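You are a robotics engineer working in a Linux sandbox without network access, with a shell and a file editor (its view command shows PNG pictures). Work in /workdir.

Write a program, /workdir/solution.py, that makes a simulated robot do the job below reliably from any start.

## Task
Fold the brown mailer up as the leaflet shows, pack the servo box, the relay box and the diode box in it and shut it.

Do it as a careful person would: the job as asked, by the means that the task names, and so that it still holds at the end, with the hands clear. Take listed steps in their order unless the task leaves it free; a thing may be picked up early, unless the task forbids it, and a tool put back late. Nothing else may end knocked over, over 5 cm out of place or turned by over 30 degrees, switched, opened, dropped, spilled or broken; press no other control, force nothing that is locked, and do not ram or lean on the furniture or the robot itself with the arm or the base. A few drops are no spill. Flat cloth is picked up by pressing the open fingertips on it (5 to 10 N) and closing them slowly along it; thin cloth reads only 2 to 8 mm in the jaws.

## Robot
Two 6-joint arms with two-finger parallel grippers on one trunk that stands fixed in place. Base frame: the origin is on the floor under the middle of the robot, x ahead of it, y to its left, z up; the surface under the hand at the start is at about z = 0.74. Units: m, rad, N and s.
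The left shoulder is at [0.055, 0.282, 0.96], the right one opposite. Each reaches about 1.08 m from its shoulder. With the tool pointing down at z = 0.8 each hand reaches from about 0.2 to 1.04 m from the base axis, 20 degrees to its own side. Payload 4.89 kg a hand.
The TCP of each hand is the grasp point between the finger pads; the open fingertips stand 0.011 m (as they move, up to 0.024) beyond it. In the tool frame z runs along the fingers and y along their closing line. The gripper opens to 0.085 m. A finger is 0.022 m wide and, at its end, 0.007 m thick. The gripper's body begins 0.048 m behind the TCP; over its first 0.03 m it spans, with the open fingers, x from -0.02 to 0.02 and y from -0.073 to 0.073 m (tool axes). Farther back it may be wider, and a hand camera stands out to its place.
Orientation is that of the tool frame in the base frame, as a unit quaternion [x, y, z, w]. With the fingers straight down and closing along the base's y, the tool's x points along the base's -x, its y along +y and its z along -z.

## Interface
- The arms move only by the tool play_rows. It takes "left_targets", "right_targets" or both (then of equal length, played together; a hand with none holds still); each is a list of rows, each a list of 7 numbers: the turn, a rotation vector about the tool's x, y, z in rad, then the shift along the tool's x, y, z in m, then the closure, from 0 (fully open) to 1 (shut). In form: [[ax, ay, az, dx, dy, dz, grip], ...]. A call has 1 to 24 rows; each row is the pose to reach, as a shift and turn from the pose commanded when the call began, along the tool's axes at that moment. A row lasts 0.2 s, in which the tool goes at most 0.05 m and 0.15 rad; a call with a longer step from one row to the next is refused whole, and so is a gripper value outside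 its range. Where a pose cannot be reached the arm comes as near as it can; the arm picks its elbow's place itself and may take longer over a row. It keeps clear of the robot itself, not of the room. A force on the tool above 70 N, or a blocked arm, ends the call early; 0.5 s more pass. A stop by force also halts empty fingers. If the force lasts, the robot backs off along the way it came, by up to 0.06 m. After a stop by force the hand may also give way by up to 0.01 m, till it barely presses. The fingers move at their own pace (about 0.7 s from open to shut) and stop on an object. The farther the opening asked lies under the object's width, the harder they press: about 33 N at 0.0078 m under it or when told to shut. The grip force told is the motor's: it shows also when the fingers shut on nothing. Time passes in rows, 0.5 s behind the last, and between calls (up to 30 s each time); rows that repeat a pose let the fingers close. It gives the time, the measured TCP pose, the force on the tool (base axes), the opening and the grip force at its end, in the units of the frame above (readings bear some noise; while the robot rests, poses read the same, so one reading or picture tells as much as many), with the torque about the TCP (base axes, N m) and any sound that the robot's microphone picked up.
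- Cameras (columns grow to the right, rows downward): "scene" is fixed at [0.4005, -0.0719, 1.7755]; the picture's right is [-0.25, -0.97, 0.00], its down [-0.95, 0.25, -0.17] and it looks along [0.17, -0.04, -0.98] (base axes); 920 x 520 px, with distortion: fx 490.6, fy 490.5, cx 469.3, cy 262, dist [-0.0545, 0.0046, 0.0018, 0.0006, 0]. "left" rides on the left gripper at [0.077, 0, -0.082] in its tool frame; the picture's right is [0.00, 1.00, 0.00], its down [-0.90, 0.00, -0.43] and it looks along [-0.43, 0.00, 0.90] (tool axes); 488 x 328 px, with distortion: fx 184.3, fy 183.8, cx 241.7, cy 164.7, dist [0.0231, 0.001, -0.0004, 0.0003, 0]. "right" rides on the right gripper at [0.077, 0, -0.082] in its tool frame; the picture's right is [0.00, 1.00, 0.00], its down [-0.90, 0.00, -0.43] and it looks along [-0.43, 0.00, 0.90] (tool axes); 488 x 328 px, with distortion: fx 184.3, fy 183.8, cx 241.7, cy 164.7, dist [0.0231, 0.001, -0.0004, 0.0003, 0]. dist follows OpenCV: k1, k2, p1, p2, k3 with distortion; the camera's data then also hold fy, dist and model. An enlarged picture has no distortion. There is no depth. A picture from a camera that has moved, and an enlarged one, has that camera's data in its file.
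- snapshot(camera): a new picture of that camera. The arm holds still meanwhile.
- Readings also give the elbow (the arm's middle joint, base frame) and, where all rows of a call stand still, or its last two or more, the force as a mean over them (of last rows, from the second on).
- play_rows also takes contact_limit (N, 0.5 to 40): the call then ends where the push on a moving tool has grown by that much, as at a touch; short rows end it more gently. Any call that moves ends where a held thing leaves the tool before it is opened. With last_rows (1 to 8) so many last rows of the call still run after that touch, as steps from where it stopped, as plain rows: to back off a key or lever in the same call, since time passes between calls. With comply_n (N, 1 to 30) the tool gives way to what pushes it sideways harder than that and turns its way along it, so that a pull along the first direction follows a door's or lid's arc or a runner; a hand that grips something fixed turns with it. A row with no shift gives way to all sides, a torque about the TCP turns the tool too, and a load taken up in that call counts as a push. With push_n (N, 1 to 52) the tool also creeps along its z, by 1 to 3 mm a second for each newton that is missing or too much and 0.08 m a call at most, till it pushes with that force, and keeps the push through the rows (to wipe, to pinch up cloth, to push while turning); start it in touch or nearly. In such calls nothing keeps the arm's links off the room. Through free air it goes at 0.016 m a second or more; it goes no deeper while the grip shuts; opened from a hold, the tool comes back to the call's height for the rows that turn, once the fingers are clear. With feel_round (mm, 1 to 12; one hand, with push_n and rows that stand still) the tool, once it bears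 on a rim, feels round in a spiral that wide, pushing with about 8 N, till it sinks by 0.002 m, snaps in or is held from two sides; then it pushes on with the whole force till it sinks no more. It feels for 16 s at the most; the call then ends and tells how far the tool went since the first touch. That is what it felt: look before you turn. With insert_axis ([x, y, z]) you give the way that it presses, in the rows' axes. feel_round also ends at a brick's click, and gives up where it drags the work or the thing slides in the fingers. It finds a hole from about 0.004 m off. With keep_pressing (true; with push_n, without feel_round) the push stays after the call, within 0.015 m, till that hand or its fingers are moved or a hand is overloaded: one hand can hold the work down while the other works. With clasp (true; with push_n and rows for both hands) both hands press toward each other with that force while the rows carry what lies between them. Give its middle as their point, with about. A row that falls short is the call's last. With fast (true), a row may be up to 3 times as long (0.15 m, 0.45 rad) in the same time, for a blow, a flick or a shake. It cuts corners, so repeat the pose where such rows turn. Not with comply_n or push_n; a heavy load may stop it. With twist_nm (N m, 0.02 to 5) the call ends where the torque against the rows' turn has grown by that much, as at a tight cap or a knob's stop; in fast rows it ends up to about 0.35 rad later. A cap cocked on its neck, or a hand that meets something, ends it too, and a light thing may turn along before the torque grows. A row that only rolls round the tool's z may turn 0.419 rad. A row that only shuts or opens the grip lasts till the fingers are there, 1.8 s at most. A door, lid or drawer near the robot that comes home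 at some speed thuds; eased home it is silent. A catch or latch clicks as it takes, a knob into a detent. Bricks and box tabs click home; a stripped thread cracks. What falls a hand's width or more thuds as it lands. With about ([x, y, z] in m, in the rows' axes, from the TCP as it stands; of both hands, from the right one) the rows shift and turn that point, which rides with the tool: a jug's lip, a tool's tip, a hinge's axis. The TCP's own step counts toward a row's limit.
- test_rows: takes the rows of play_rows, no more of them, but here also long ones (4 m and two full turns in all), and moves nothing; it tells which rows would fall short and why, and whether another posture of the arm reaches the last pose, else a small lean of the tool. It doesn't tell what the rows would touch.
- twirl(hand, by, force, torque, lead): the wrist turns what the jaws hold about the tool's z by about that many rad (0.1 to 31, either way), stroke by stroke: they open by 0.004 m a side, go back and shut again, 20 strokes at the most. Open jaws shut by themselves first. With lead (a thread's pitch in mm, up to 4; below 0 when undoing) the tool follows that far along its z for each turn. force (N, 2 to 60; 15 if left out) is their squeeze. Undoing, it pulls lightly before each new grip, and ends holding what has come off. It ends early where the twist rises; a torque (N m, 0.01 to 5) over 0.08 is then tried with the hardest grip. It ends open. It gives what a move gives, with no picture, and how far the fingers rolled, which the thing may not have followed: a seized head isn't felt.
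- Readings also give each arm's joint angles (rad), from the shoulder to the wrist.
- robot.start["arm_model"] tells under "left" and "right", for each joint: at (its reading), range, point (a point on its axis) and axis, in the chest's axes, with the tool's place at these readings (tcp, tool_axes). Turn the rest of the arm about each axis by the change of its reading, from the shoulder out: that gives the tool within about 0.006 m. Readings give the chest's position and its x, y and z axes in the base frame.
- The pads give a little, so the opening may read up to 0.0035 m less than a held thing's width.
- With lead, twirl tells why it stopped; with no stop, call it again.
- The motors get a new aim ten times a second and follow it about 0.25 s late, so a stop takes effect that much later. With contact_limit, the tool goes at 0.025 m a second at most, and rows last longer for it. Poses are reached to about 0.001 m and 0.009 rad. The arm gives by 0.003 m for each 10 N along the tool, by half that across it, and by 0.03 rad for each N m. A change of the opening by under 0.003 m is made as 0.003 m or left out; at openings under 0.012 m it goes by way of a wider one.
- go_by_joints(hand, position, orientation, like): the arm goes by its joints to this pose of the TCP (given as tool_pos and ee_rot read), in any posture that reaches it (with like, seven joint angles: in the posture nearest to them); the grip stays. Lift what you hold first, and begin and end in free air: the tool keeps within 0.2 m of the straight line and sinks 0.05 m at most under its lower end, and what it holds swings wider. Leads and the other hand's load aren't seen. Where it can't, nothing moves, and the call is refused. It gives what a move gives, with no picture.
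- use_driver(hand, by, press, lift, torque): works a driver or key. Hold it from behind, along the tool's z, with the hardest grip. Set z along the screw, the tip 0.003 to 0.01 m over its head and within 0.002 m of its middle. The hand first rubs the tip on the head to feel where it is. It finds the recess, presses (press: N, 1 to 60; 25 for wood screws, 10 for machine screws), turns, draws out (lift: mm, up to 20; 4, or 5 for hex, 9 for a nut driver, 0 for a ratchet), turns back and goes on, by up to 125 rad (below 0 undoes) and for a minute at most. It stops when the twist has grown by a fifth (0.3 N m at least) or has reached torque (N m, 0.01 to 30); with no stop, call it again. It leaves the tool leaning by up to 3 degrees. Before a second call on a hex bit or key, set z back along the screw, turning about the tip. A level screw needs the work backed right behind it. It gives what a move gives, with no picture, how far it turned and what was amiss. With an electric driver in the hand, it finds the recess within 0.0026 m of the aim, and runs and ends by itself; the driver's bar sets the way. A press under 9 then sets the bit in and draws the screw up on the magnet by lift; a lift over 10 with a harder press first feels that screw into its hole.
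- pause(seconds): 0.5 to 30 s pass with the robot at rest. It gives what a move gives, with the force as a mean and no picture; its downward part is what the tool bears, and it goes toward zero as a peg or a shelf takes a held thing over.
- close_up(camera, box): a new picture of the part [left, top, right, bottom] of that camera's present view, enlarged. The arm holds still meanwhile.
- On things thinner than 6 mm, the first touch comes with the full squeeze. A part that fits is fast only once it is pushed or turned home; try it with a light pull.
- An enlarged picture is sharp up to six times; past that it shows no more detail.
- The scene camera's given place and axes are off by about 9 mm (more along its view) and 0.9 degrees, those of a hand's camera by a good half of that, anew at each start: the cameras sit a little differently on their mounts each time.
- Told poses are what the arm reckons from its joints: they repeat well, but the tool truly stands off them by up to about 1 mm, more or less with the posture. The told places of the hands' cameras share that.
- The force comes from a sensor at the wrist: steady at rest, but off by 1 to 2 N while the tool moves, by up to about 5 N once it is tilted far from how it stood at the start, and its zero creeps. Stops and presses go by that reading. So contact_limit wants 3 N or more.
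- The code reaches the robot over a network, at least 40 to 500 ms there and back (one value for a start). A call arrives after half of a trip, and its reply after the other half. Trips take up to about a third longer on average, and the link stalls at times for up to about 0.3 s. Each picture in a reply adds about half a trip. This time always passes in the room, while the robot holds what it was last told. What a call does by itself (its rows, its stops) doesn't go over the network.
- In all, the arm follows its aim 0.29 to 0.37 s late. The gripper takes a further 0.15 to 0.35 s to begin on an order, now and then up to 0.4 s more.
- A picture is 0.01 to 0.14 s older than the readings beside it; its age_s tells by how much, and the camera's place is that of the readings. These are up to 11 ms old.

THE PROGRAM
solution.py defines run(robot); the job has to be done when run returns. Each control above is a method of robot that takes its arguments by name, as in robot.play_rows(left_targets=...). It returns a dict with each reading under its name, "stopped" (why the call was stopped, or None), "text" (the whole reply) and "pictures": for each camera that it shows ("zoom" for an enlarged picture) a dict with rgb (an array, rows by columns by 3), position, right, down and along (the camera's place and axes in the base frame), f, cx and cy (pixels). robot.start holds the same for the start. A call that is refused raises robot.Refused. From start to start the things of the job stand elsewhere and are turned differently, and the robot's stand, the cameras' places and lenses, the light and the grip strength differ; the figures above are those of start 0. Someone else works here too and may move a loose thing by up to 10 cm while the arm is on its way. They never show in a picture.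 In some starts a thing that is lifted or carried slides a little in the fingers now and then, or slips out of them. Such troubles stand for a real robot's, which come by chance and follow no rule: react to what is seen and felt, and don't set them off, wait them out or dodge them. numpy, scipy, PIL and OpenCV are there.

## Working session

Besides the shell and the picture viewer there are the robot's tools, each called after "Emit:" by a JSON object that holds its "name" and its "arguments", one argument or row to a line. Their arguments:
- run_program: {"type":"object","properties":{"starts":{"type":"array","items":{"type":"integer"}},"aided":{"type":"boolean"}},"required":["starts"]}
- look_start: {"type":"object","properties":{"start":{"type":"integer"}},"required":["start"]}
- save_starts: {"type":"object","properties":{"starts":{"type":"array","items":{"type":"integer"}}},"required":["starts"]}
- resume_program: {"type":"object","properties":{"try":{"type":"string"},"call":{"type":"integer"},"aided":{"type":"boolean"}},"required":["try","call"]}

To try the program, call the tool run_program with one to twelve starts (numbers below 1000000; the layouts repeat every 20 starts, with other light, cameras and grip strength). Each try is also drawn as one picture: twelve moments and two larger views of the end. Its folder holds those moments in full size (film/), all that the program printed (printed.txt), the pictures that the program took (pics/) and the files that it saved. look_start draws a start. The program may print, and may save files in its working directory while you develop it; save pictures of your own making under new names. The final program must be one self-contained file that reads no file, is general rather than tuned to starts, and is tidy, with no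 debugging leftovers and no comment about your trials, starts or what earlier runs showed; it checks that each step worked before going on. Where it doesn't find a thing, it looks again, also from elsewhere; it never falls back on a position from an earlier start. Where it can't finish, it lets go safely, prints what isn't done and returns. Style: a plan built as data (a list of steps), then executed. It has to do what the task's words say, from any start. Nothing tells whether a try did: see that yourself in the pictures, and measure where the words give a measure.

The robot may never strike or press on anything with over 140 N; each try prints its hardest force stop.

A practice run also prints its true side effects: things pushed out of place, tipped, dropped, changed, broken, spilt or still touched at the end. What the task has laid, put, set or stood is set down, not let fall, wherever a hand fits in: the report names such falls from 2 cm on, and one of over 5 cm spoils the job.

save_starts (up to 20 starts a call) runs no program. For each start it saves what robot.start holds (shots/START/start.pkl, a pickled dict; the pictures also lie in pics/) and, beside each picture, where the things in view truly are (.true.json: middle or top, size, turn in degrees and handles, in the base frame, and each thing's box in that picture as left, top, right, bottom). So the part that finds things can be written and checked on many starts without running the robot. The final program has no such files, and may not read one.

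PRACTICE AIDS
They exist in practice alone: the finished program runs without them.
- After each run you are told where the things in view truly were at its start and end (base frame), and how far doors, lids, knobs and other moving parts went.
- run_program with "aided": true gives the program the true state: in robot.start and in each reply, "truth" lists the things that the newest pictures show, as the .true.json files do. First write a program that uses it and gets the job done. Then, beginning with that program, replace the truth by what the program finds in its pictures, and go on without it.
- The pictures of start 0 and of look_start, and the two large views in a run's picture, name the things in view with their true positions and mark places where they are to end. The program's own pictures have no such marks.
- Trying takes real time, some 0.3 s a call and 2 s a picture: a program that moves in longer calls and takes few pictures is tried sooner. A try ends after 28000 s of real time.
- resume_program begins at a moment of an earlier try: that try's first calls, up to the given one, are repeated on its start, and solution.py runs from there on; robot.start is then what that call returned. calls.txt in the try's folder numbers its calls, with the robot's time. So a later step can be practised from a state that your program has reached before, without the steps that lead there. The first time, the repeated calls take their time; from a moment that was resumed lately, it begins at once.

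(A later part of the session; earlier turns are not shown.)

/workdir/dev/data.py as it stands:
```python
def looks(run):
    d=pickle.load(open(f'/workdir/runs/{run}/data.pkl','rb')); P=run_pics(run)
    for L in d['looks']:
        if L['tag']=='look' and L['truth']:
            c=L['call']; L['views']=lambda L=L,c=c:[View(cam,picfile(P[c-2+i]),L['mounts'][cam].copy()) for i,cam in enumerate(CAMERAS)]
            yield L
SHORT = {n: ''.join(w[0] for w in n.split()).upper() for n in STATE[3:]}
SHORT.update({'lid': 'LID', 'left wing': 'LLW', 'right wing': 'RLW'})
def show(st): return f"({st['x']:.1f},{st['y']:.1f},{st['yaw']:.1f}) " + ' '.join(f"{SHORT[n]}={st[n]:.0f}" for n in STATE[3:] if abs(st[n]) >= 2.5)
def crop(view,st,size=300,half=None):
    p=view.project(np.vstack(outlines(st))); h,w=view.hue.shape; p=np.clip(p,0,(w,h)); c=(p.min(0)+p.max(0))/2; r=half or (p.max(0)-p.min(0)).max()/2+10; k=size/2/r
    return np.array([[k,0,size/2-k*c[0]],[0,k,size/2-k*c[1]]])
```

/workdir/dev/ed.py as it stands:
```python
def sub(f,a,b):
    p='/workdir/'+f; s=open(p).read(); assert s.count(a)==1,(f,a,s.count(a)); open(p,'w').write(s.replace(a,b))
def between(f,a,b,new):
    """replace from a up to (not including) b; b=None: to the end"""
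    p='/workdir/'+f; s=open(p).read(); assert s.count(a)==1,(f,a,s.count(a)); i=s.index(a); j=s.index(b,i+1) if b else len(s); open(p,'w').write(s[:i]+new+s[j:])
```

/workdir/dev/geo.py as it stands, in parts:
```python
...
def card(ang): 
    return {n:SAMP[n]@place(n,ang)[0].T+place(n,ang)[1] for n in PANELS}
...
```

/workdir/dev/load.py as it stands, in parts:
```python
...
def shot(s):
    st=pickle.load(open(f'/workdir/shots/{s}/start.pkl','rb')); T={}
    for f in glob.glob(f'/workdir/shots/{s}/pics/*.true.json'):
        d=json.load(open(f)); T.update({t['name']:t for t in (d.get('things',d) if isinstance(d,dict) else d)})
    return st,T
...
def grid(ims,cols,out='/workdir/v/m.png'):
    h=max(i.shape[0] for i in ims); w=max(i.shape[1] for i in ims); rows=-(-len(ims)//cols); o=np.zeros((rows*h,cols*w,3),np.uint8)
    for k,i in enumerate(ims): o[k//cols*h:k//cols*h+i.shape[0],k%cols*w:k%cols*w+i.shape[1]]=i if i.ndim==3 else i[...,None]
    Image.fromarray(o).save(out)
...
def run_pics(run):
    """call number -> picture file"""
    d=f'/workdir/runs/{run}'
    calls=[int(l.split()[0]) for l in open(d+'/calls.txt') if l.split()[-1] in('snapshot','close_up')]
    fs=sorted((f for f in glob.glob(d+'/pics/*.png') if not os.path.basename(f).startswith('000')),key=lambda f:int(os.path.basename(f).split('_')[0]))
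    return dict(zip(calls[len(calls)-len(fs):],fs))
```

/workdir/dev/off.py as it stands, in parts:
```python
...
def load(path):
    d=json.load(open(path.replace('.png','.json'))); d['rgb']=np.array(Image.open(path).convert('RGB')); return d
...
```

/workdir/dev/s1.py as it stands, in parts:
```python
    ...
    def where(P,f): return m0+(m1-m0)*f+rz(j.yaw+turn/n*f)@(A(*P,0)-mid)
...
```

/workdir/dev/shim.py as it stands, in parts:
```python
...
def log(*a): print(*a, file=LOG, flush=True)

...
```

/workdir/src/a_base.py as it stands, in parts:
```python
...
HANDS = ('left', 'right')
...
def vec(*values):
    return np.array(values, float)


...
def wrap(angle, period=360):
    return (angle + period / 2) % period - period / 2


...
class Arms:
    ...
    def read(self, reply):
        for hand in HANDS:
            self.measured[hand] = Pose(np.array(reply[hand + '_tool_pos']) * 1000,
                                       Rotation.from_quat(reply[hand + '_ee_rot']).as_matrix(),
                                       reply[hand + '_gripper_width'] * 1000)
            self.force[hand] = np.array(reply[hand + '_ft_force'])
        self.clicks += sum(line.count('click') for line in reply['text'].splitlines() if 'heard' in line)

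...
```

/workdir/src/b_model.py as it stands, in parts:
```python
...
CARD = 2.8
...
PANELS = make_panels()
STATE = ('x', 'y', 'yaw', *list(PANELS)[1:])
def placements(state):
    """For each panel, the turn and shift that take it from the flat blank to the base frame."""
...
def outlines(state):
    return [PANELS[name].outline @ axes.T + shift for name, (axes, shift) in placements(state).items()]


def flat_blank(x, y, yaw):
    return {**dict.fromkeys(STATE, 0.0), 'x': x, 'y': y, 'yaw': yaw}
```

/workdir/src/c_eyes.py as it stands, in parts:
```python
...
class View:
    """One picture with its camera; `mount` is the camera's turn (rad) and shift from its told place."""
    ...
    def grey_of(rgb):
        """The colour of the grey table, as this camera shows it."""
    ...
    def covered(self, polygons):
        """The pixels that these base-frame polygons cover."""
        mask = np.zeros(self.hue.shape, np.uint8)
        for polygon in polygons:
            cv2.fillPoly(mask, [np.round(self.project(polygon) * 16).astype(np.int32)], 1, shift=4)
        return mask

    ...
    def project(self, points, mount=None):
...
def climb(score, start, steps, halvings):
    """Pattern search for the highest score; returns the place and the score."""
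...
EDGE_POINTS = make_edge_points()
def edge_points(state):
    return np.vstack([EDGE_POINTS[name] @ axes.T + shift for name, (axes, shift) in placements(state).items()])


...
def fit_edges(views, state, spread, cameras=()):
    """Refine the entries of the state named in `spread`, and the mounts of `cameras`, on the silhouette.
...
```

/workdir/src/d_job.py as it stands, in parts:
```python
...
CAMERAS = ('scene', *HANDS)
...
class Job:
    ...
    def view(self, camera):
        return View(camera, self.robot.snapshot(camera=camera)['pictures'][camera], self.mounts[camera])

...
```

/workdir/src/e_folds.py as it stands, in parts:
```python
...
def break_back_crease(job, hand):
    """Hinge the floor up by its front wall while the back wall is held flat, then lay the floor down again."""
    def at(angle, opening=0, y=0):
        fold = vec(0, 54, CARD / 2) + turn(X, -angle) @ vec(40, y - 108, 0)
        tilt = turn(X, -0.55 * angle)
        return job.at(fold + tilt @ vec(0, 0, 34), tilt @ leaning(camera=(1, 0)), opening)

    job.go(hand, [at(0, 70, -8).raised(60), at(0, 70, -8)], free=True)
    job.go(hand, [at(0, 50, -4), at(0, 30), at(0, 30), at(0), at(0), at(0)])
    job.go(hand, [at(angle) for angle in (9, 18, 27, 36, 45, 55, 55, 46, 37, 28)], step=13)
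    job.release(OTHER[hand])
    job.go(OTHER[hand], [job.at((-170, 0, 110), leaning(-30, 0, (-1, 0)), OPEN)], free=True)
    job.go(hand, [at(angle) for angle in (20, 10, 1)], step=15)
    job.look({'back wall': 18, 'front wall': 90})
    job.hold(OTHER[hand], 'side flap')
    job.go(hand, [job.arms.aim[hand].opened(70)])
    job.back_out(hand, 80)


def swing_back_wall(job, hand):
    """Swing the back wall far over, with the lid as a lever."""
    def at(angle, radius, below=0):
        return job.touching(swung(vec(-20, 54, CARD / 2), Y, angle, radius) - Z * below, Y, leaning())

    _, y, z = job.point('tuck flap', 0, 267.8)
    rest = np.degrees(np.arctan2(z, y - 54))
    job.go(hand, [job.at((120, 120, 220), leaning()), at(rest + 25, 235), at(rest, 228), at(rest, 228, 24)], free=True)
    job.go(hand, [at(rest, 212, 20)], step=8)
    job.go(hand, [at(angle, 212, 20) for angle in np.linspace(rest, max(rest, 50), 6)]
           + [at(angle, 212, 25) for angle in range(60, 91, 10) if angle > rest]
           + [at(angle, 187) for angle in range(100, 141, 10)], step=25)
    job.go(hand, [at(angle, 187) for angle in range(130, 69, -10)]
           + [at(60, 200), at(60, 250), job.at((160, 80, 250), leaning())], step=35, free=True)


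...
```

View /workdir/v/m.png

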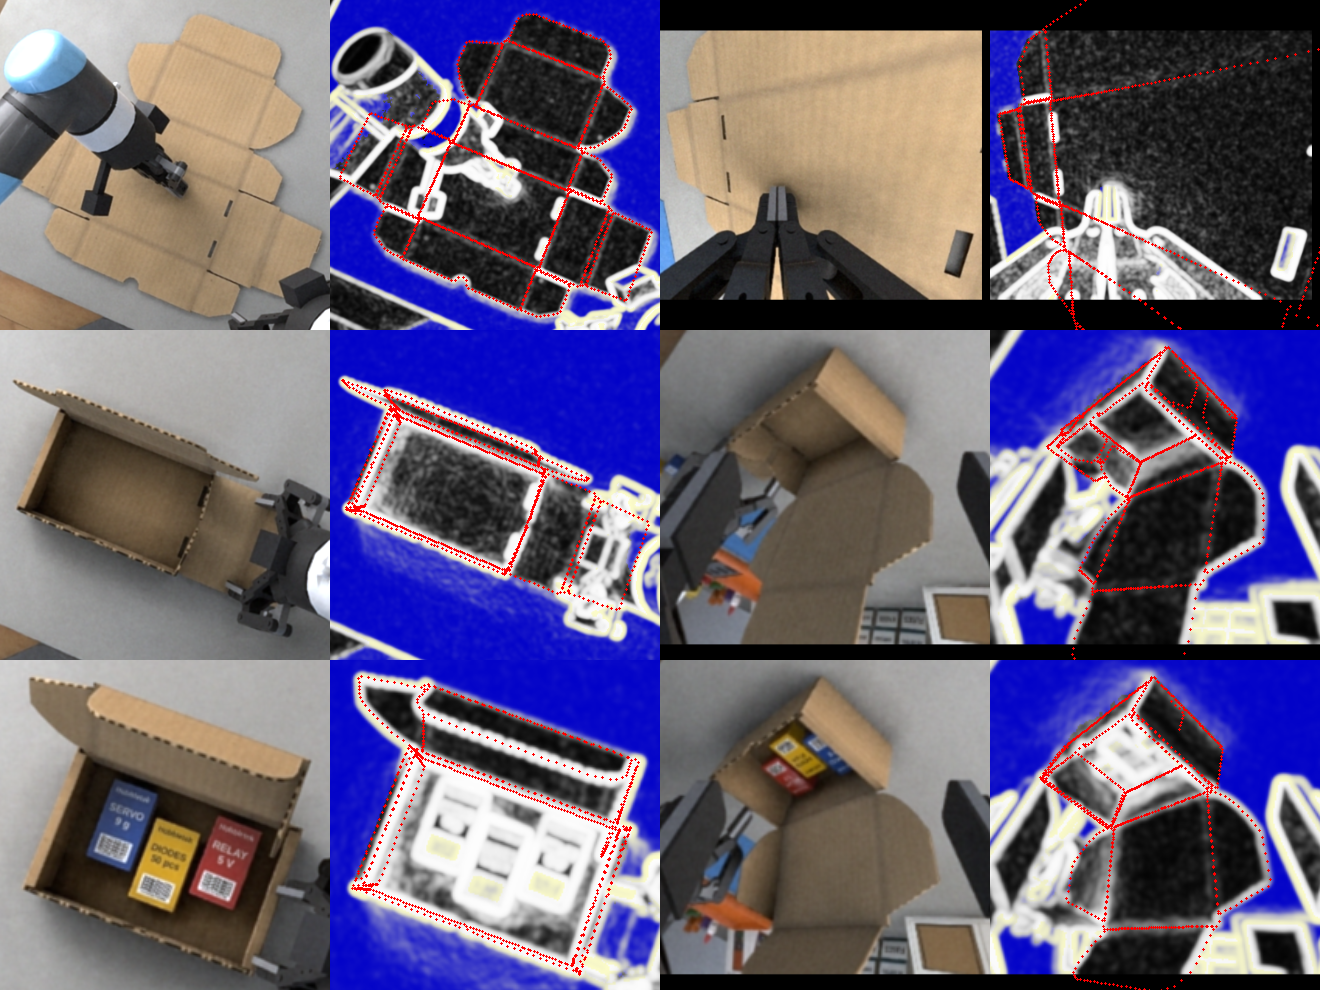

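```bash
cd /workdir; cat > dev/trk.py <<'EOF'
P_=dict(sig=1.0,k=3,bias=0.0,sil=0.04,floor=0.005,crease=1,prior=0.1,d=4,cap=1.5,fit=1)
def sample(image, pixels):
    return cv2.remap(np.asarray(image, np.float32), pixels.astype(np.float32), None, cv2.INTER_LINEAR)

def prep(view):
    shade=np.log(view.brightness+0.1); gy,gx=np.gradient(shade)
    J=cv2.GaussianBlur(np.dstack([gx*gx,2*gx*gy,gy*gy]),(0,0),P_['sig'])
    on=view.card>0
    E0=P_['k']*np.median((J[...,0]+J[...,2])[on])+P_['floor']**2 if on.any() else 1
    near=cv2.dilate(on.astype(np.uint8),np.ones((5,5)))
    view.edges=np.dstack([J/E0,near]).astype(np.float32)
    view.sums=view.card.astype(np.float32)

BLANK_MAP=np.full((512,512),-1,np.int32)
for i,p in enumerate(PANELS.values()): cv2.fillPoly(BLANK_MAP,[np.round(p.outline[:,1::-1]+220).astype(np.int32)],i)
CREASE=np.array([next((STATE.index(n) for n,q in PANELS.items() if q.parent and (n==name or q.parent==name) and np.linalg.norm(np.cross(pt-q.hinge,q.axis))<0.5),-1) for name in PANELS for pt in EDGE_POINTS[name][:,0]])

def in_sight(view,state,points):
    axes,shift=map(np.array,zip(*placements(state).values()))
    eye=(view.place-shift[:,None])@axes-Z*CARD/2; local=(points-shift[:,None])@axes-Z*CARD/2
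    behind=local[...,2]*np.sign(eye[...,2])<-CARD
    part=local[...,2:]/(local[...,2:]-eye[...,2:]+1e-9)
    cell=np.clip(local+part*(eye-local)+220.5,0,511).astype(int)
    return ~(behind&(BLANK_MAP[cell[...,0],cell[...,1]]==np.arange(len(PANELS))[:,None])).any(0)

def likeness(views,state,parts=False):
    pts=edge_points(state); ang=np.array([state[n] for n in STATE]+[0]); w=np.where(CREASE<0,1,np.clip(abs(ang[CREASE])/45,0,1)/2) if P_['crease'] else 1
    polys=outlines(state); tot=[]
    for v in views:
        p,a=v.project(pts[:,:2]).swapaxes(0,1); t=a-p; ln=np.linalg.norm(t,axis=1)+1e-9; nx,ny=t[:,1]/ln,-t[:,0]/ln
        xx,xy,yy,near=np.moveaxis(sample(v.edges,p+np.c_[nx,ny]*vec(-1,0,1)[:,None,None]*P_['d']),2,0)
        E=np.log1p(np.maximum(xx*nx*nx+xy*nx*ny+yy*ny*ny,0))
        e=((np.clip(E[1]-(E[0]+E[2])/2,-0.3,P_['cap'])/P_['cap']-P_['bias'])*near[1]*w*np.minimum(ln,1.5)*in_sight(v,state,pts[:,0])).sum()
        m=v.covered(polys); s=cv2.mean(v.sums,m)[0]*cv2.countNonZero(m)
        tot.append((e,s*P_['sil']))
    return np.array(tot) if parts else np.sum(tot)

def track(views,state,expected):
    for v in views: prep(v)
    usual={**state,**expected}
    def score(st): return likeness(views,st)-P_['prior']*sum(min(abs(st[n]-usual[n]),abs(st[n]-state[n])+10) for n in expected)
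    def refine(st,steps,halvings):
        x,_=climb(lambda x:score({**st,**dict(zip(steps,x))}),[st[n] for n in steps],list(steps.values()),halvings); return {**st,**dict(zip(steps,x))}
    cands=[]
    for part in ((1,0) if expected else (1,)):
        st={n:state[n]+part*(usual[n]-state[n]) for n in STATE}
        st=refine(st,{'x':8,'y':8,'yaw':4},2)
        for n in PANELS:
            if n in expected:
                st=max([st]+[{**st,n:a} for a in range(-45,125,4)],key=score)
        st=refine(st,{**dict.fromkeys(expected,3),'x':1,'y':1,'yaw':.6},1)
        cands.append(st)
    st=max(cands,key=score)
    if P_['fit']: st=fit_edges(views,st,{**dict.fromkeys(STATE[3:],1),'x':3,'y':3,'yaw':1})[0]
    return st
EOF
cat > dev/t2.py <<'EOF'
exec(open('/workdir/dev/load.py').read()); exec(open('/workdir/dev/data.py').read()); exec(open('/workdir/dev/trk.py').read())
run=sys.argv[1]; P_.update(eval(f'dict({sys.argv[2]})') if len(sys.argv)>2 else {}); cur=None; out=[]; errs=[]; txt=[]
for i,L in enumerate(looks(run)):
    st,known,tilt=L['truth']; cur=cur or dict(L['before']); t0=time.time(); ex=dict(L['creases'])
    if 14 in ex.values(): ex={}
    if len(ex)==1:
        (n,a),=ex.items()
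        if n.endswith('wall') and a>80: ex.update({f'{h} {n.split()[0]} ear':-27 for h in HANDS})
        if n.endswith('ear'): ex={n:86,n.split()[1]+' wall':81}
    cur=track(L['views'](),cur,ex); out.append(cur); e={n:cur[n]-st[n] for n in STATE}; errs.append((e['x'],e['y'],wrap(e['yaw'])))
    t=' '.join(f"{SHORT[n]}{'' if n in known else '?'}={cur[n]:.0f}({st[n]:.0f})" for n in STATE[3:] if abs(e[n])>(4 if n in known else 7) and (n in ex or i%8==7) and not (n not in known and 'back ear' in n and abs(st[n])<3))
    if t or np.hypot(e['x'],e['y'])>1.8: print(i,'+'.join(SHORT[k] for k in ex),f"{e['x']:.1f},{e['y']:.1f},{wrap(e['yaw']):.1f}",t,flush=True)
errs=np.array(errs); print(run,'mean',errs.mean(0),'std',errs.std(0),'max',abs(errs).max(0))
pickle.dump(out,open(f'/workdir/v/trk_{run}.pkl','wb'))
EOF
cat > dev/all.sh <<'EOF'
export OMP_NUM_THREADS=1 OPENBLAS_NUM_THREADS=1; cd /workdir; s=$1; o=$2; shift; shift
echo "$@" | tr ' ' '\n' | xargs -P2 -I{} sh -c "python3 dev/$s {} '$o' > v/o_{}.txt 2>&1"
for r in "$@"; do cat v/o_$r.txt; done
EOF
time sh dev/all.sh t2.py fit=1 041_start4 041_start12 041_start0 041_start5
```

```text
6 BW+LBE+RBE -0.3,0.3,0.4 LBE=-37(-32)
7 FW+LFE+RFE -0.4,-0.1,0.4 LBE=-37(-32)
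15 LOW+LWT+LIW -0.8,0.6,0.3 LOW?=-1(90) LWT?=2(80) LIW?=-0(100)
16 LOW+LWT+LIW -0.9,0.6,0.1 LOW?=-0(90) LWT?=5(80)
17 LOW+LWT+LIW -0.9,0.5,0.2 LOW?=1(90) LWT?=5(80)
18 LOW+LWT+LIW -1.0,0.7,0.3 LIW?=59(100)
21 ROW+RWT+RIW -0.0,1.0,0.4 ROW?=1(90) RWT?=2(80) RIW?=-1(100)
22 ROW+RWT+RIW -0.1,0.4,0.4 RWT=75(80)
23  -0.1,0.4,0.5 LFE=84(90) LBE=84(90) LIW=59(99) RWT=75(80)
31 LID+TF -0.7,1.0,0.3 LFE=83(90) LBE?=83(90) LIW?=59(99)
041_start4 mean [-0.51  0.45  0.26] std [0.28 0.34 0.1 ] max [1.02 1.01 0.46]
6 BW+LBE+RBE -0.6,-0.6,-0.2 LBE=-10(-20)
7 FW+LFE+RFE -0.9,-0.8,-0.0 LBE=-11(-20)
15 LOW+LWT+LIW -0.8,-1.0,0.1 LWT=-32(80)
23  -1.3,-0.9,0.0 LFE=84(90) LOW=94(90) LWT=-32(80)
24 LLW -1.4,-1.2,0.1 
25  -1.6,-0.9,0.0 
26 LID+TF -1.6,-0.9,-0.4 TF=84(89)
041_start12 mean [-0.8  -0.83 -0.03] std [0.43 0.26 0.13] max [1.63 1.24 0.36]
0  -1.5,-1.0,0.2 
1 FW -1.6,-1.0,0.1 
2  -1.6,-1.1,0.2 
3 BW+FW -1.8,-1.0,0.3 
6 BW+LBE+RBE -1.5,-0.5,0.1 LBE=-13(-31)
7 FW+LFE+RFE -1.6,-0.2,0.0 LBE=-13(-31)
15 LOW+LWT+LIW -1.6,-0.7,0.1 LOW?=1(90) LWT?=3(80)
16 LOW+LWT+LIW -1.4,-0.2,0.1 LWT=88(82)
19 ROW+RWT+RIW -1.8,0.0,-0.0 ROW?=2(90) RWT?=0(80) RIW?=0(100)
20 ROW+RWT+RIW -1.0,-0.5,-0.1 RWT=89(81)
23  -0.7,-0.4,0.2 LFE=84(90) LBE=84(90) LWT=90(82) LIW=104(97) RWT=88(81)
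24 RLW -1.1,-0.6,0.0 RLW=90(95)
28 LID+TF -1.5,-1.4,0.2 
041_start0 mean [-1.35 -0.55  0.15] std [0.27 0.36 0.1 ] max [1.84 1.42 0.29]
15 LOW+LWT+LIW -1.0,-0.3,0.1 LOW?=-0(90) LWT?=2(80)
16 LOW+LWT+LIW -0.6,-0.4,0.1 LOW?=-1(90) LWT?=3(80)
17 LOW+LWT+LIW -0.6,-0.2,0.0 LOW?=-1(90) LWT?=7(80)
18 LOW+LWT+LIW -0.4,0.0,0.0 LWT=74(82) LIW?=63(100)
21 ROW+RWT+RIW -0.7,-0.4,-0.1 RWT=78(82)
23  -0.6,0.1,0.4 LFE=85(90) LBE=84(90) LWT=73(82) LIW=63(97)
041_start5 mean [-0.82 -0.49  0.13] std [0.19 0.28 0.17] max [1.24 1.01 0.55]
real	1m29.749s
user	2m42.980s
sys	0m0.898s
```

```bash
cd /workdir; cat > dev/t4.py <<'EOF'
exec(open('/workdir/dev/load.py').read()); exec(open('/workdir/dev/data.py').read()); exec(open('/workdir/dev/trk.py').read())
for run,i in (('041_start12',15),('041_start4',18)):
    L=list(looks(run))[i]; vs=L['views'](); [prep(v) for v in vs]; cur=pickle.load(open(f'/workdir/v/trk_{run}.pkl','rb'))[i]
    print(show(cur))
    for ow,wt,iw in ([cur['left '+n] for n in ('outer wall','wall top','inner wall')],(90,80,100),(90,80,80),(90,80,60),(90,80,30),(90,40,100),(90,0,100),(80,60,60),(60,30,30),(0,0,0)):
        p=likeness(vs,{**cur,'left outer wall':ow,'left wall top':wt,'left inner wall':iw},True); print(vec(ow,wt,iw).round(),p.T.round(0).tolist(),p.sum().round())
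EOF
python3 dev/t4.py
```

```text
(511.2,-2.7,-89.2) FW=90 BW=87 LFE=87 LBE=87 LOW=94 LWT=-32 LIW=95 RFE=85 RBE=86
[ 94. -32.  95.] [[169.0, 91.0, 84.0], [915.0, 628.0, 1139.0]] 3025.0
[ 90.  80. 100.] [[173.0, 87.0, 83.0], [913.0, 629.0, 1092.0]] 2978.0
[90. 80. 80.] [[176.0, 87.0, 82.0], [913.0, 629.0, 1092.0]] 2979.0
[90. 80. 60.] [[183.0, 88.0, 81.0], [913.0, 629.0, 1092.0]] 2987.0
[90. 80. 30.] [[181.0, 83.0, 82.0], [913.0, 629.0, 1092.0]] 2980.0
[ 90.  40. 100.] [[162.0, 86.0, 82.0], [913.0, 629.0, 1098.0]] 2970.0
[ 90.   0. 100.] [[176.0, 82.0, 81.0], [916.0, 629.0, 1101.0]] 2985.0
[80. 60. 60.] [[172.0, 75.0, 81.0], [887.0, 627.0, 1095.0]] 2937.0
[60. 30. 30.] [[147.0, 66.0, 84.0], [824.0, 619.0, 1138.0]] 2878.0
[0. 0. 0.] [[149.0, 70.0, 80.0], [609.0, 392.0, 1075.0]] 2377.0
(508.0,1.3,-89.7) FW=89 BW=89 LFE=84 LBE=84 LOW=90 LWT=80 LIW=59 RFE=85 RBE=87
[90. 80. 59.] [[159.0, 77.0, 104.0], [629.0, 485.0, 1230.0]] 2684.0
[ 90.  80. 100.] [[151.0, 78.0, 104.0], [629.0, 485.0, 1230.0]] 2678.0
[90. 80. 80.] [[156.0, 78.0, 103.0], [629.0, 485.0, 1230.0]] 2681.0
[90. 80. 60.] [[159.0, 78.0, 104.0], [629.0, 485.0, 1230.0]] 2685.0
[90. 80. 30.] [[152.0, 74.0, 103.0], [629.0, 485.0, 1230.0]] 2673.0
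[ 90.  40. 100.] [[139.0, 76.0, 91.0], [629.0, 485.0, 1222.0]] 2643.0
[ 90.   0. 100.] [[141.0, 75.0, 106.0], [625.0, 485.0, 1222.0]] 2654.0
[80. 60. 60.] [[143.0, 68.0, 96.0], [605.0, 485.0, 1225.0]] 2621.0
[60. 30. 30.] [[127.0, 61.0, 98.0], [557.0, 478.0, 1211.0]] 2530.0
[0. 0. 0.] [[130.0, 64.0, 92.0], [410.0, 283.0, 1214.0]] 2193.0
```

```bash
cd /workdir; python3 - <<'EOF'
exec(open('dev/ed.py').read())
sub('dev/trk.py',"    for v in views: prep(v)\n","""    for v in views:
        prep(v); tab=cv2.dilate(v.covered(outlines(flat_blank(state['x'],state['y'],state['yaw']))),np.ones((21,21))); v.sums=np.minimum(v.card,tab).astype(np.float32)
""")
sub('dev/trk.py',"prior=0.1,","prior=0.25,off=0,fail=0,")
sub('dev/t2.py',"    cur=track(","""    if P_['off']:
        ex={n:a+P_['off'] for n,a in ex.items()}; cur=dict(ref[i-1]) if i else cur
        if not ex: continue
    cur=track(""")
sub('dev/t2.py',"for i,L in","ref=pickle.load(open(f'/workdir/v/trk_{run}.pkl','rb')) if P_['off'] else None\nfor i,L in")
sub('dev/t2.py',"pickle.dump(out","if not P_['off']: pickle.dump(out")
EOF
time sh dev/all.sh t2.py fit=1 041_start4 041_start12 041_start0 041_start5 041_start17 | grep -v '?=-\?[0-9](90)';  sh dev/all.sh t2.py off=18 041_start4 041_start12 | grep -v '?=-\?[0-9](90)'
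```

```text
6 BW+LBE+RBE -0.3,0.3,0.4 LBE=-37(-32)
7 FW+LFE+RFE -0.4,-0.1,0.4 LBE=-37(-32)
18 LOW+LWT+LIW -0.9,0.8,0.3 LWT=99(80) LIW?=81(100)
22 ROW+RWT+RIW -0.2,0.4,0.4 RWT=75(80)
23  -0.2,0.4,0.5 LFE=84(90) LBE=84(90) LWT=99(80) LIW=81(99) RWT=75(80)
31 LID+TF -0.6,0.9,0.3 LFE=83(90) LBE?=83(90) LWT=98(81) LIW?=81(99) RWT=76(80)
041_start4 mean [-0.5   0.46  0.26] std [0.26 0.34 0.1 ] max [1.02 1.01 0.45]
6 BW+LBE+RBE -0.6,-0.6,-0.2 LBE=-9(-20)
7 FW+LFE+RFE -0.9,-0.8,-0.0 LBE=-9(-20)
15 LOW+LWT+LIW -0.9,-1.0,0.1 LIW?=55(100)
18 ROW+RWT+RIW -0.5,-1.1,0.0 RWT=89(80)
23  -1.5,-1.0,0.1 LFE=84(90) LIW?=55(99) RWT=89(80)
24 LLW -1.4,-1.3,0.0 
25  -1.6,-0.9,0.0 
26 LID+TF -1.6,-1.2,-0.2 TF=84(89)
041_start12 mean [-0.81 -0.9  -0.02] std [0.46 0.25 0.14] max [1.63 1.38 0.44]
0  -1.5,-1.0,0.2 
1 FW -1.6,-1.0,0.1 
2  -1.6,-1.1,0.2 
3 BW+FW -1.8,-1.0,0.3 
6 BW+LBE+RBE -1.6,-0.4,0.1 LBE=-13(-31)
7 FW+LFE+RFE -1.6,-0.3,0.0 LBE=-12(-31)
16 LOW+LWT+LIW -1.4,-0.2,0.1 LWT=88(82)
20 ROW+RWT+RIW -1.0,-0.5,-0.1 RWT=90(81)
23  -0.7,-0.4,0.2 LFE=84(90) LBE=84(90) LWT=91(82) LIW=104(97) RWT=90(81)
24 RLW -1.0,-0.6,0.0 RLW=90(95)
28 LID+TF -1.5,-1.4,0.2 
041_start0 mean [-1.35 -0.55  0.15] std [0.27 0.36 0.1 ] max [1.84 1.42 0.29]
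18 LOW+LWT+LIW -0.5,-0.0,0.0 LWT=75(82) LIW?=63(100)
21 ROW+RWT+RIW -0.6,-0.6,-0.0 RWT=77(82)
23  -0.6,0.0,0.4 LFE=84(90) LBE=83(90) LWT=74(82) LIW=63(97) RWT=77(82)
25 RLW -0.8,-0.6,0.0 RLW=83(90)
041_start5 mean [-0.82 -0.51  0.14] std [0.19 0.26 0.18] max [1.21 0.98 0.56]
1 FW -0.4,0.1,-0.0 FW=108(58)
6 BW+LBE+RBE 0.7,-0.0,-0.1 LBE=-37(-32)
16 LOW+LWT+LIW 0.6,0.2,-0.2 LWT=89(81)
23 RLW 0.4,0.1,-0.1 LFE=85(90) LBE=85(90) LWT=89(81)
27 LID+TF 0.2,0.1,-0.2 TF=101(88)
041_start17 mean [ 0.24  0.16 -0.1 ] std [0.39 0.23 0.11] max [1.16 0.7  0.36]
7 FW+LFE+RFE -0.4,-0.1,0.4 LBE=-37(-32)
18 LOW+LWT+LIW -0.9,1.0,0.3 LWT=96(80)
22 ROW+RWT+RIW -0.1,0.4,0.4 RWT=115(80) RIW?=71(100)
31 LID+TF -0.6,0.9,0.3 LFE=83(90) LBE?=83(90) LWT=98(81) LIW?=81(99) RWT=76(80)
041_start4 mean [-0.48  0.43  0.27] std [0.29 0.35 0.09] max [1.02 1.01 0.45]
6 BW+LBE+RBE -0.6,-0.6,-0.2 LBE=-9(-20)
7 FW+LFE+RFE -0.9,-0.7,-0.0 LBE=-9(-20)
15 LOW+LWT+LIW -0.8,-1.1,0.1 LWT=11(80) LIW?=128(100)
18 ROW+RWT+RIW -0.4,-1.2,-0.0 ROW?=123(90) RWT=63(80) RIW?=3(100)
24 LLW -1.4,-1.3,0.0 
26 LID+TF -1.6,-1.2,-0.1 TF=84(89)
041_start12 mean [-0.82 -0.96 -0.05] std [0.39 0.22 0.14] max [1.6  1.38 0.43]
real	2m0.895s
user	3m32.536s
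sys	0m1.026s
```

```bash
cd /workdir; cat > dev/t4.py <<'EOF'
exec(open('/workdir/dev/load.py').read()); exec(open('/workdir/dev/data.py').read()); exec(open('/workdir/dev/trk.py').read())
ims=[]
for run,i,n,angs in (('041_start17',1,'front wall',(0,30,50,58,70,90,108)),('041_start17',27,'tuck flap',(70,80,88,95,101,110)),('041_start5',25,'right wing',(70,78,83,90,95,100))):
    L=list(looks(run))[i]; vs=L['views'](); [prep(v) for v in vs]; cur=pickle.load(open(f'/workdir/v/trk_{run}.pkl','rb'))[i]
    for v in vs:
        tab=cv2.dilate(v.covered(outlines(flat_blank(cur['x'],cur['y'],cur['yaw']))),np.ones((21,21))); v.sums=np.minimum(v.card,tab).astype(np.float32)
        st=L['truth'][0]; M=crop(v,st,400); im=cv2.warpAffine(np.clip(v.rgb*170,0,255).astype(np.uint8),M,(400,400))
        pts=edge_points(st)[:,0]; p=v.project(pts[in_sight(v,st,pts)])@M[:,:2].T+M[:,2]
        for q in p[::2]: cv2.circle(im,tuple(int(round(a)) for a in q),0,(255,0,0),-1)
        ims.append(im)
    print(show(cur))
    for a in angs:
        p=likeness(vs,{**cur,n:a},True); print(a,p.T.round(0).tolist(),p.sum().round())
grid(ims,3)
EOF
python3 dev/t4.py
```

```text
(501.5,-0.9,-89.6) FW=108
0 [[89.0, 0.0, 67.0], [1296.0, -3722.0, 539.0]] -1731.0
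30 [[94.0, 0.0, 72.0], [1312.0, -3821.0, 567.0]] -1775.0
50 [[99.0, 0.0, 76.0], [1384.0, -3869.0, 614.0]] -1695.0
58 [[141.0, 0.0, 100.0], [1411.0, -3885.0, 629.0]] -1604.0
70 [[97.0, 0.0, 73.0], [1345.0, -3859.0, 592.0]] -1753.0
90 [[98.0, 0.0, 76.0], [1220.0, -3581.0, 570.0]] -1616.0
108 [[93.0, 0.0, 76.0], [1180.0, -2842.0, 571.0]] -923.0
(514.3,-3.6,-88.7) FW=90 BW=90 LID=91 TF=101 LFE=84 LBE=84 LOW=90 LWT=89 LIW=99 LLW=95 RFE=83 RBE=87 ROW=91 RWT=77 RIW=100 RLW=94
70 [[159.0, 60.0, 82.0], [552.0, 237.0, 431.0]] 1521.0
80 [[160.0, 62.0, 81.0], [565.0, 245.0, 431.0]] 1545.0
88 [[159.0, 59.0, 81.0], [565.0, 247.0, 431.0]] 1543.0
95 [[158.0, 62.0, 81.0], [565.0, 247.0, 431.0]] 1546.0
101 [[158.0, 65.0, 81.0], [565.0, 247.0, 431.0]] 1548.0
110 [[158.0, 61.0, 81.0], [565.0, 247.0, 431.0]] 1544.0
(463.4,-4.1,-89.5) FW=87 BW=90 LID=-21 TF=55 LFE=84 LBE=83 LOW=91 LWT=74 LIW=63 RFE=84 RBE=85 ROW=87 RWT=77 RIW=100 RLW=83
70 [[134.0, 60.0, 66.0], [693.0, 418.0, 240.0]] 1611.0
78 [[135.0, 60.0, 66.0], [700.0, 417.0, 240.0]] 1619.0
83 [[143.0, 60.0, 68.0], [703.0, 417.0, 240.0]] 1632.0
90 [[139.0, 60.0, 73.0], [703.0, 418.0, 240.0]] 1633.0
95 [[131.0, 61.0, 69.0], [703.0, 418.0, 240.0]] 1622.0
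100 [[128.0, 61.0, 66.0], [703.0, 419.0, 240.0]] 1617.0
```

View /workdir/v/m.png

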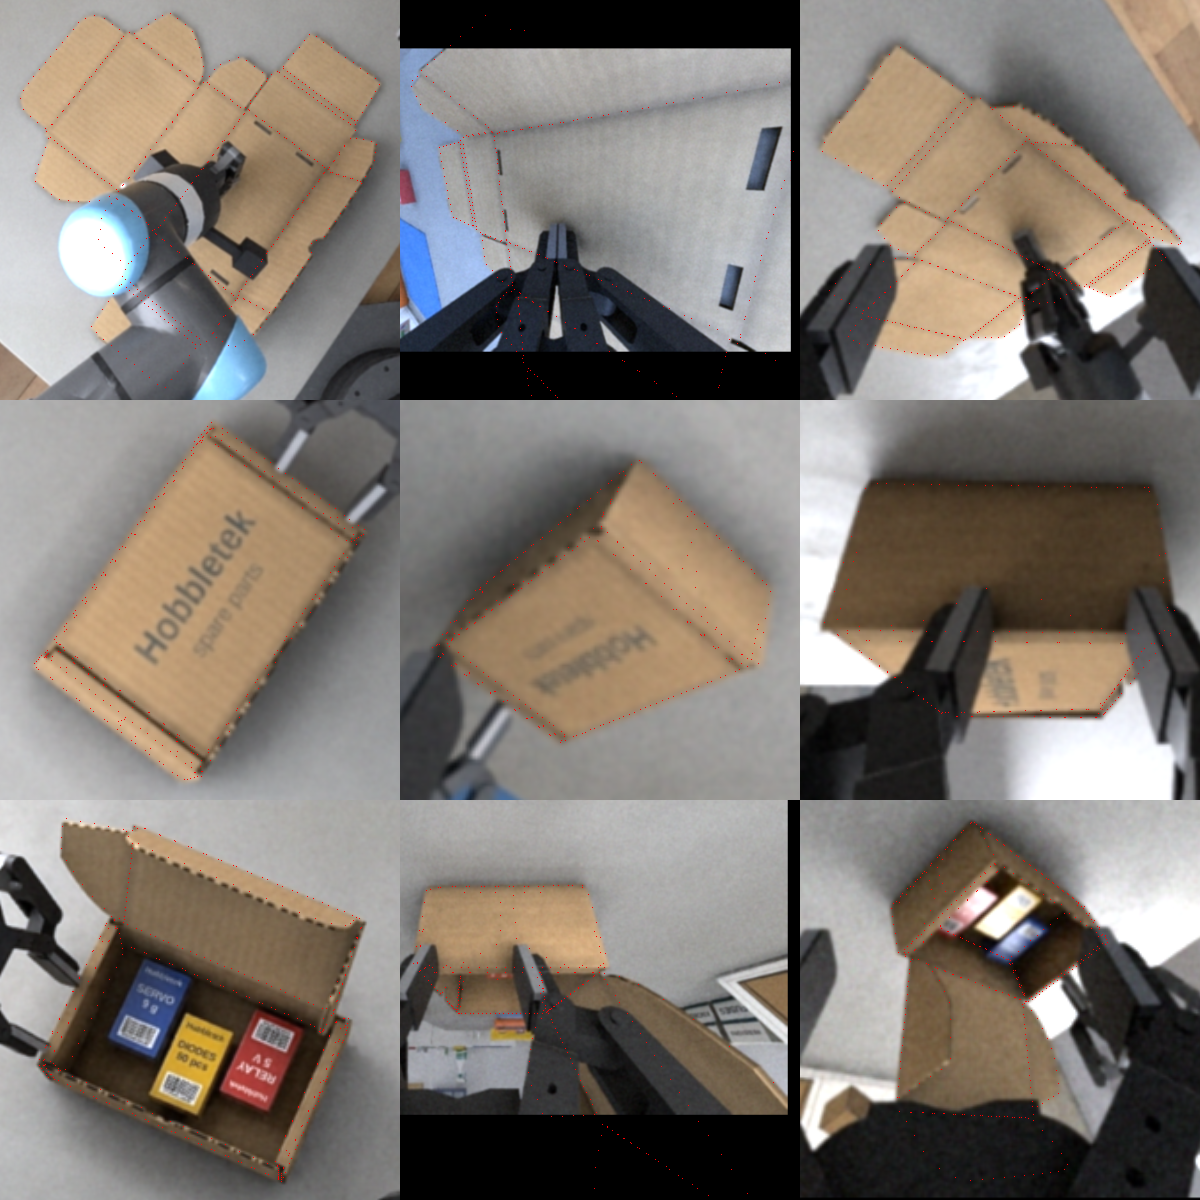

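```bash
cd /workdir; cat > dev/t5.py <<'EOF'
exec(open('/workdir/dev/load.py').read()); exec(open('/workdir/dev/data.py').read())
def tint(rgb): g=View.grey_of(rgb.astype(np.float32)); return g/g.mean()
for run in ('041_start17','041_start0','041_start5'):
    P=run_pics(run); by={}
    for c,f in P.items(): by.setdefault(f.split('_')[-1][:-4],[]).append(f)
    for cam,fs in by.items():
        t=np.array([tint(np.array(Image.open(f).convert('RGB'))) for f in fs[::3]]); s=glob.glob(f'/workdir/runs/{run}/pics/000_{cam}.png')
        print(run,cam,'start',tint(np.array(Image.open(s[0]).convert('RGB'))) if s else '', 'median',np.median(t,0),'p10/90 of R-B',np.percentile(t[:,0]-t[:,2],(0,10,90,100)))
for s in range(20):
    st,T=shot(s); m=T['brown mailer']; state=flat_blank(m['centre'][0]*1000,m['centre'][1]*1000,m['yaw']); o=[]
    for cam in CAMERAS:
        v=View(cam,st['pictures'][cam],np.zeros(6)); k=(cv2.erode(v.covered(outlines(state)),np.ones((15,15)))>0)&(v.brightness>.45); t=tint(st['pictures'][cam]['rgb'])
        o.append(f"{t[0]-t[2]:+.2f} h{np.median(v.hue[k]):.0f} s{np.median(v.saturation[k]):.2f} {k.mean():.2f}" if k.sum()>200 else f'{t[0]-t[2]:+.2f} -')
    print(s,' | '.join(o))
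EOF
python3 dev/t5.py
```

```text
041_start17 scene start [1.04 0.99 0.97] median [1.04 0.99 0.97] p10/90 of R-B [0.07 0.07 0.08 0.08]
041_start17 left start [0.94 1.01 1.05] median [0.94 1.01 1.06] p10/90 of R-B [-0.13 -0.13  0.19  0.28]
041_start17 right start [1.02 1.   0.98] median [1.02 1.   0.99] p10/90 of R-B [-0.    0.01  0.04  0.05]
041_start17 zoom start  median [1.04 0.99 0.97] p10/90 of R-B [0.07 0.07 0.07 0.07]
041_start0 scene start [1.05 0.98 0.97] median [1.05 0.98 0.97] p10/90 of R-B [0.08 0.08 0.09 0.09]
041_start0 left start [1.05 0.99 0.96] median [1.05 0.99 0.96] p10/90 of R-B [0.09 0.09 0.09 0.09]
041_start0 right start [1.07 0.98 0.96] median [1.06 0.98 0.96] p10/90 of R-B [0.1  0.1  0.11 0.11]
041_start0 zoom start  median [1.05 0.98 0.97] p10/90 of R-B [0.08 0.08 0.08 0.08]
041_start5 scene start [1.07 1.01 0.93] median [1.07 1.01 0.93] p10/90 of R-B [0.14 0.14 0.14 0.14]
041_start5 left start [1.06 1.01 0.93] median [1.06 1.01 0.93] p10/90 of R-B [0.12 0.12 0.13 0.13]
041_start5 right start [1.06 1.01 0.93] median [1.06 1.01 0.93] p10/90 of R-B [0.12 0.13 0.14 0.14]
041_start5 zoom start  median [1.07 1.01 0.92] p10/90 of R-B [0.14 0.14 0.14 0.14]
0 +0.08 h33 s0.34 0.04 | +0.10 h33 s0.32 0.11 | +0.11 h33 s0.33 0.05
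1 +0.02 h32 s0.32 0.05 | -0.01 h32 s0.34 0.09 | +0.13 h33 s0.31 0.09
2 +0.18 h33 s0.33 0.05 | +0.20 h32 s0.33 0.12 | +0.12 h33 s0.33 0.09
3 +0.14 h33 s0.34 0.04 | +0.21 h33 s0.33 0.15 | +0.16 h33 s0.33 0.10
4 +0.07 h33 s0.34 0.05 | +0.08 h32 s0.34 0.06 | +0.14 h34 s0.31 0.16
5 +0.14 h33 s0.34 0.04 | +0.13 h33 s0.33 0.09 | +0.13 h33 s0.34 0.08
6 -0.04 h32 s0.35 0.04 | -0.00 h32 s0.32 0.07 | +0.02 h33 s0.30 0.10
7 +0.07 h33 s0.32 0.03 | +0.09 h33 s0.30 0.11 | +0.08 h34 s0.30 0.10
8 +0.20 h33 s0.34 0.03 | +0.13 h32 s0.33 0.09 | +0.16 h33 s0.30 0.15
9 -0.09 h33 s0.35 0.02 | +0.01 h32 s0.34 0.14 | +0.06 h33 s0.31 0.14
10 +0.08 h33 s0.34 0.03 | +0.03 h32 s0.33 0.11 | +0.06 h34 s0.32 0.11
11 -0.06 h32 s0.34 0.03 | +0.00 h32 s0.33 0.07 | -0.03 h33 s0.32 0.14
12 +0.16 h33 s0.34 0.05 | +0.16 h33 s0.33 0.08 | +0.17 h33 s0.33 0.13
13 +0.03 h33 s0.32 0.04 | +0.10 h32 s0.33 0.16 | +0.02 h34 s0.30 0.11
14 +0.09 h33 s0.32 0.05 | +0.06 h32 s0.33 0.10 | +0.03 h33 s0.30 0.10
15 +0.10 h33 s0.33 0.06 | +0.11 h33 s0.33 0.14 | +0.07 h33 s0.32 0.10
16 +0.02 h33 s0.33 0.04 | +0.08 h33 s0.33 0.12 | +0.18 h34 s0.33 0.11
17 +0.07 h33 s0.33 0.04 | -0.11 h32 s0.33 0.05 | +0.03 h33 s0.31 0.08
18 +0.06 h33 s0.32 0.05 | -0.01 h32 s0.32 0.05 | +0.22 h33 s0.31 0.09
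19 -0.06 h31 s0.35 0.03 | -0.06 h31 s0.34 0.15 | -0.02 h32 s0.31 0.08
```

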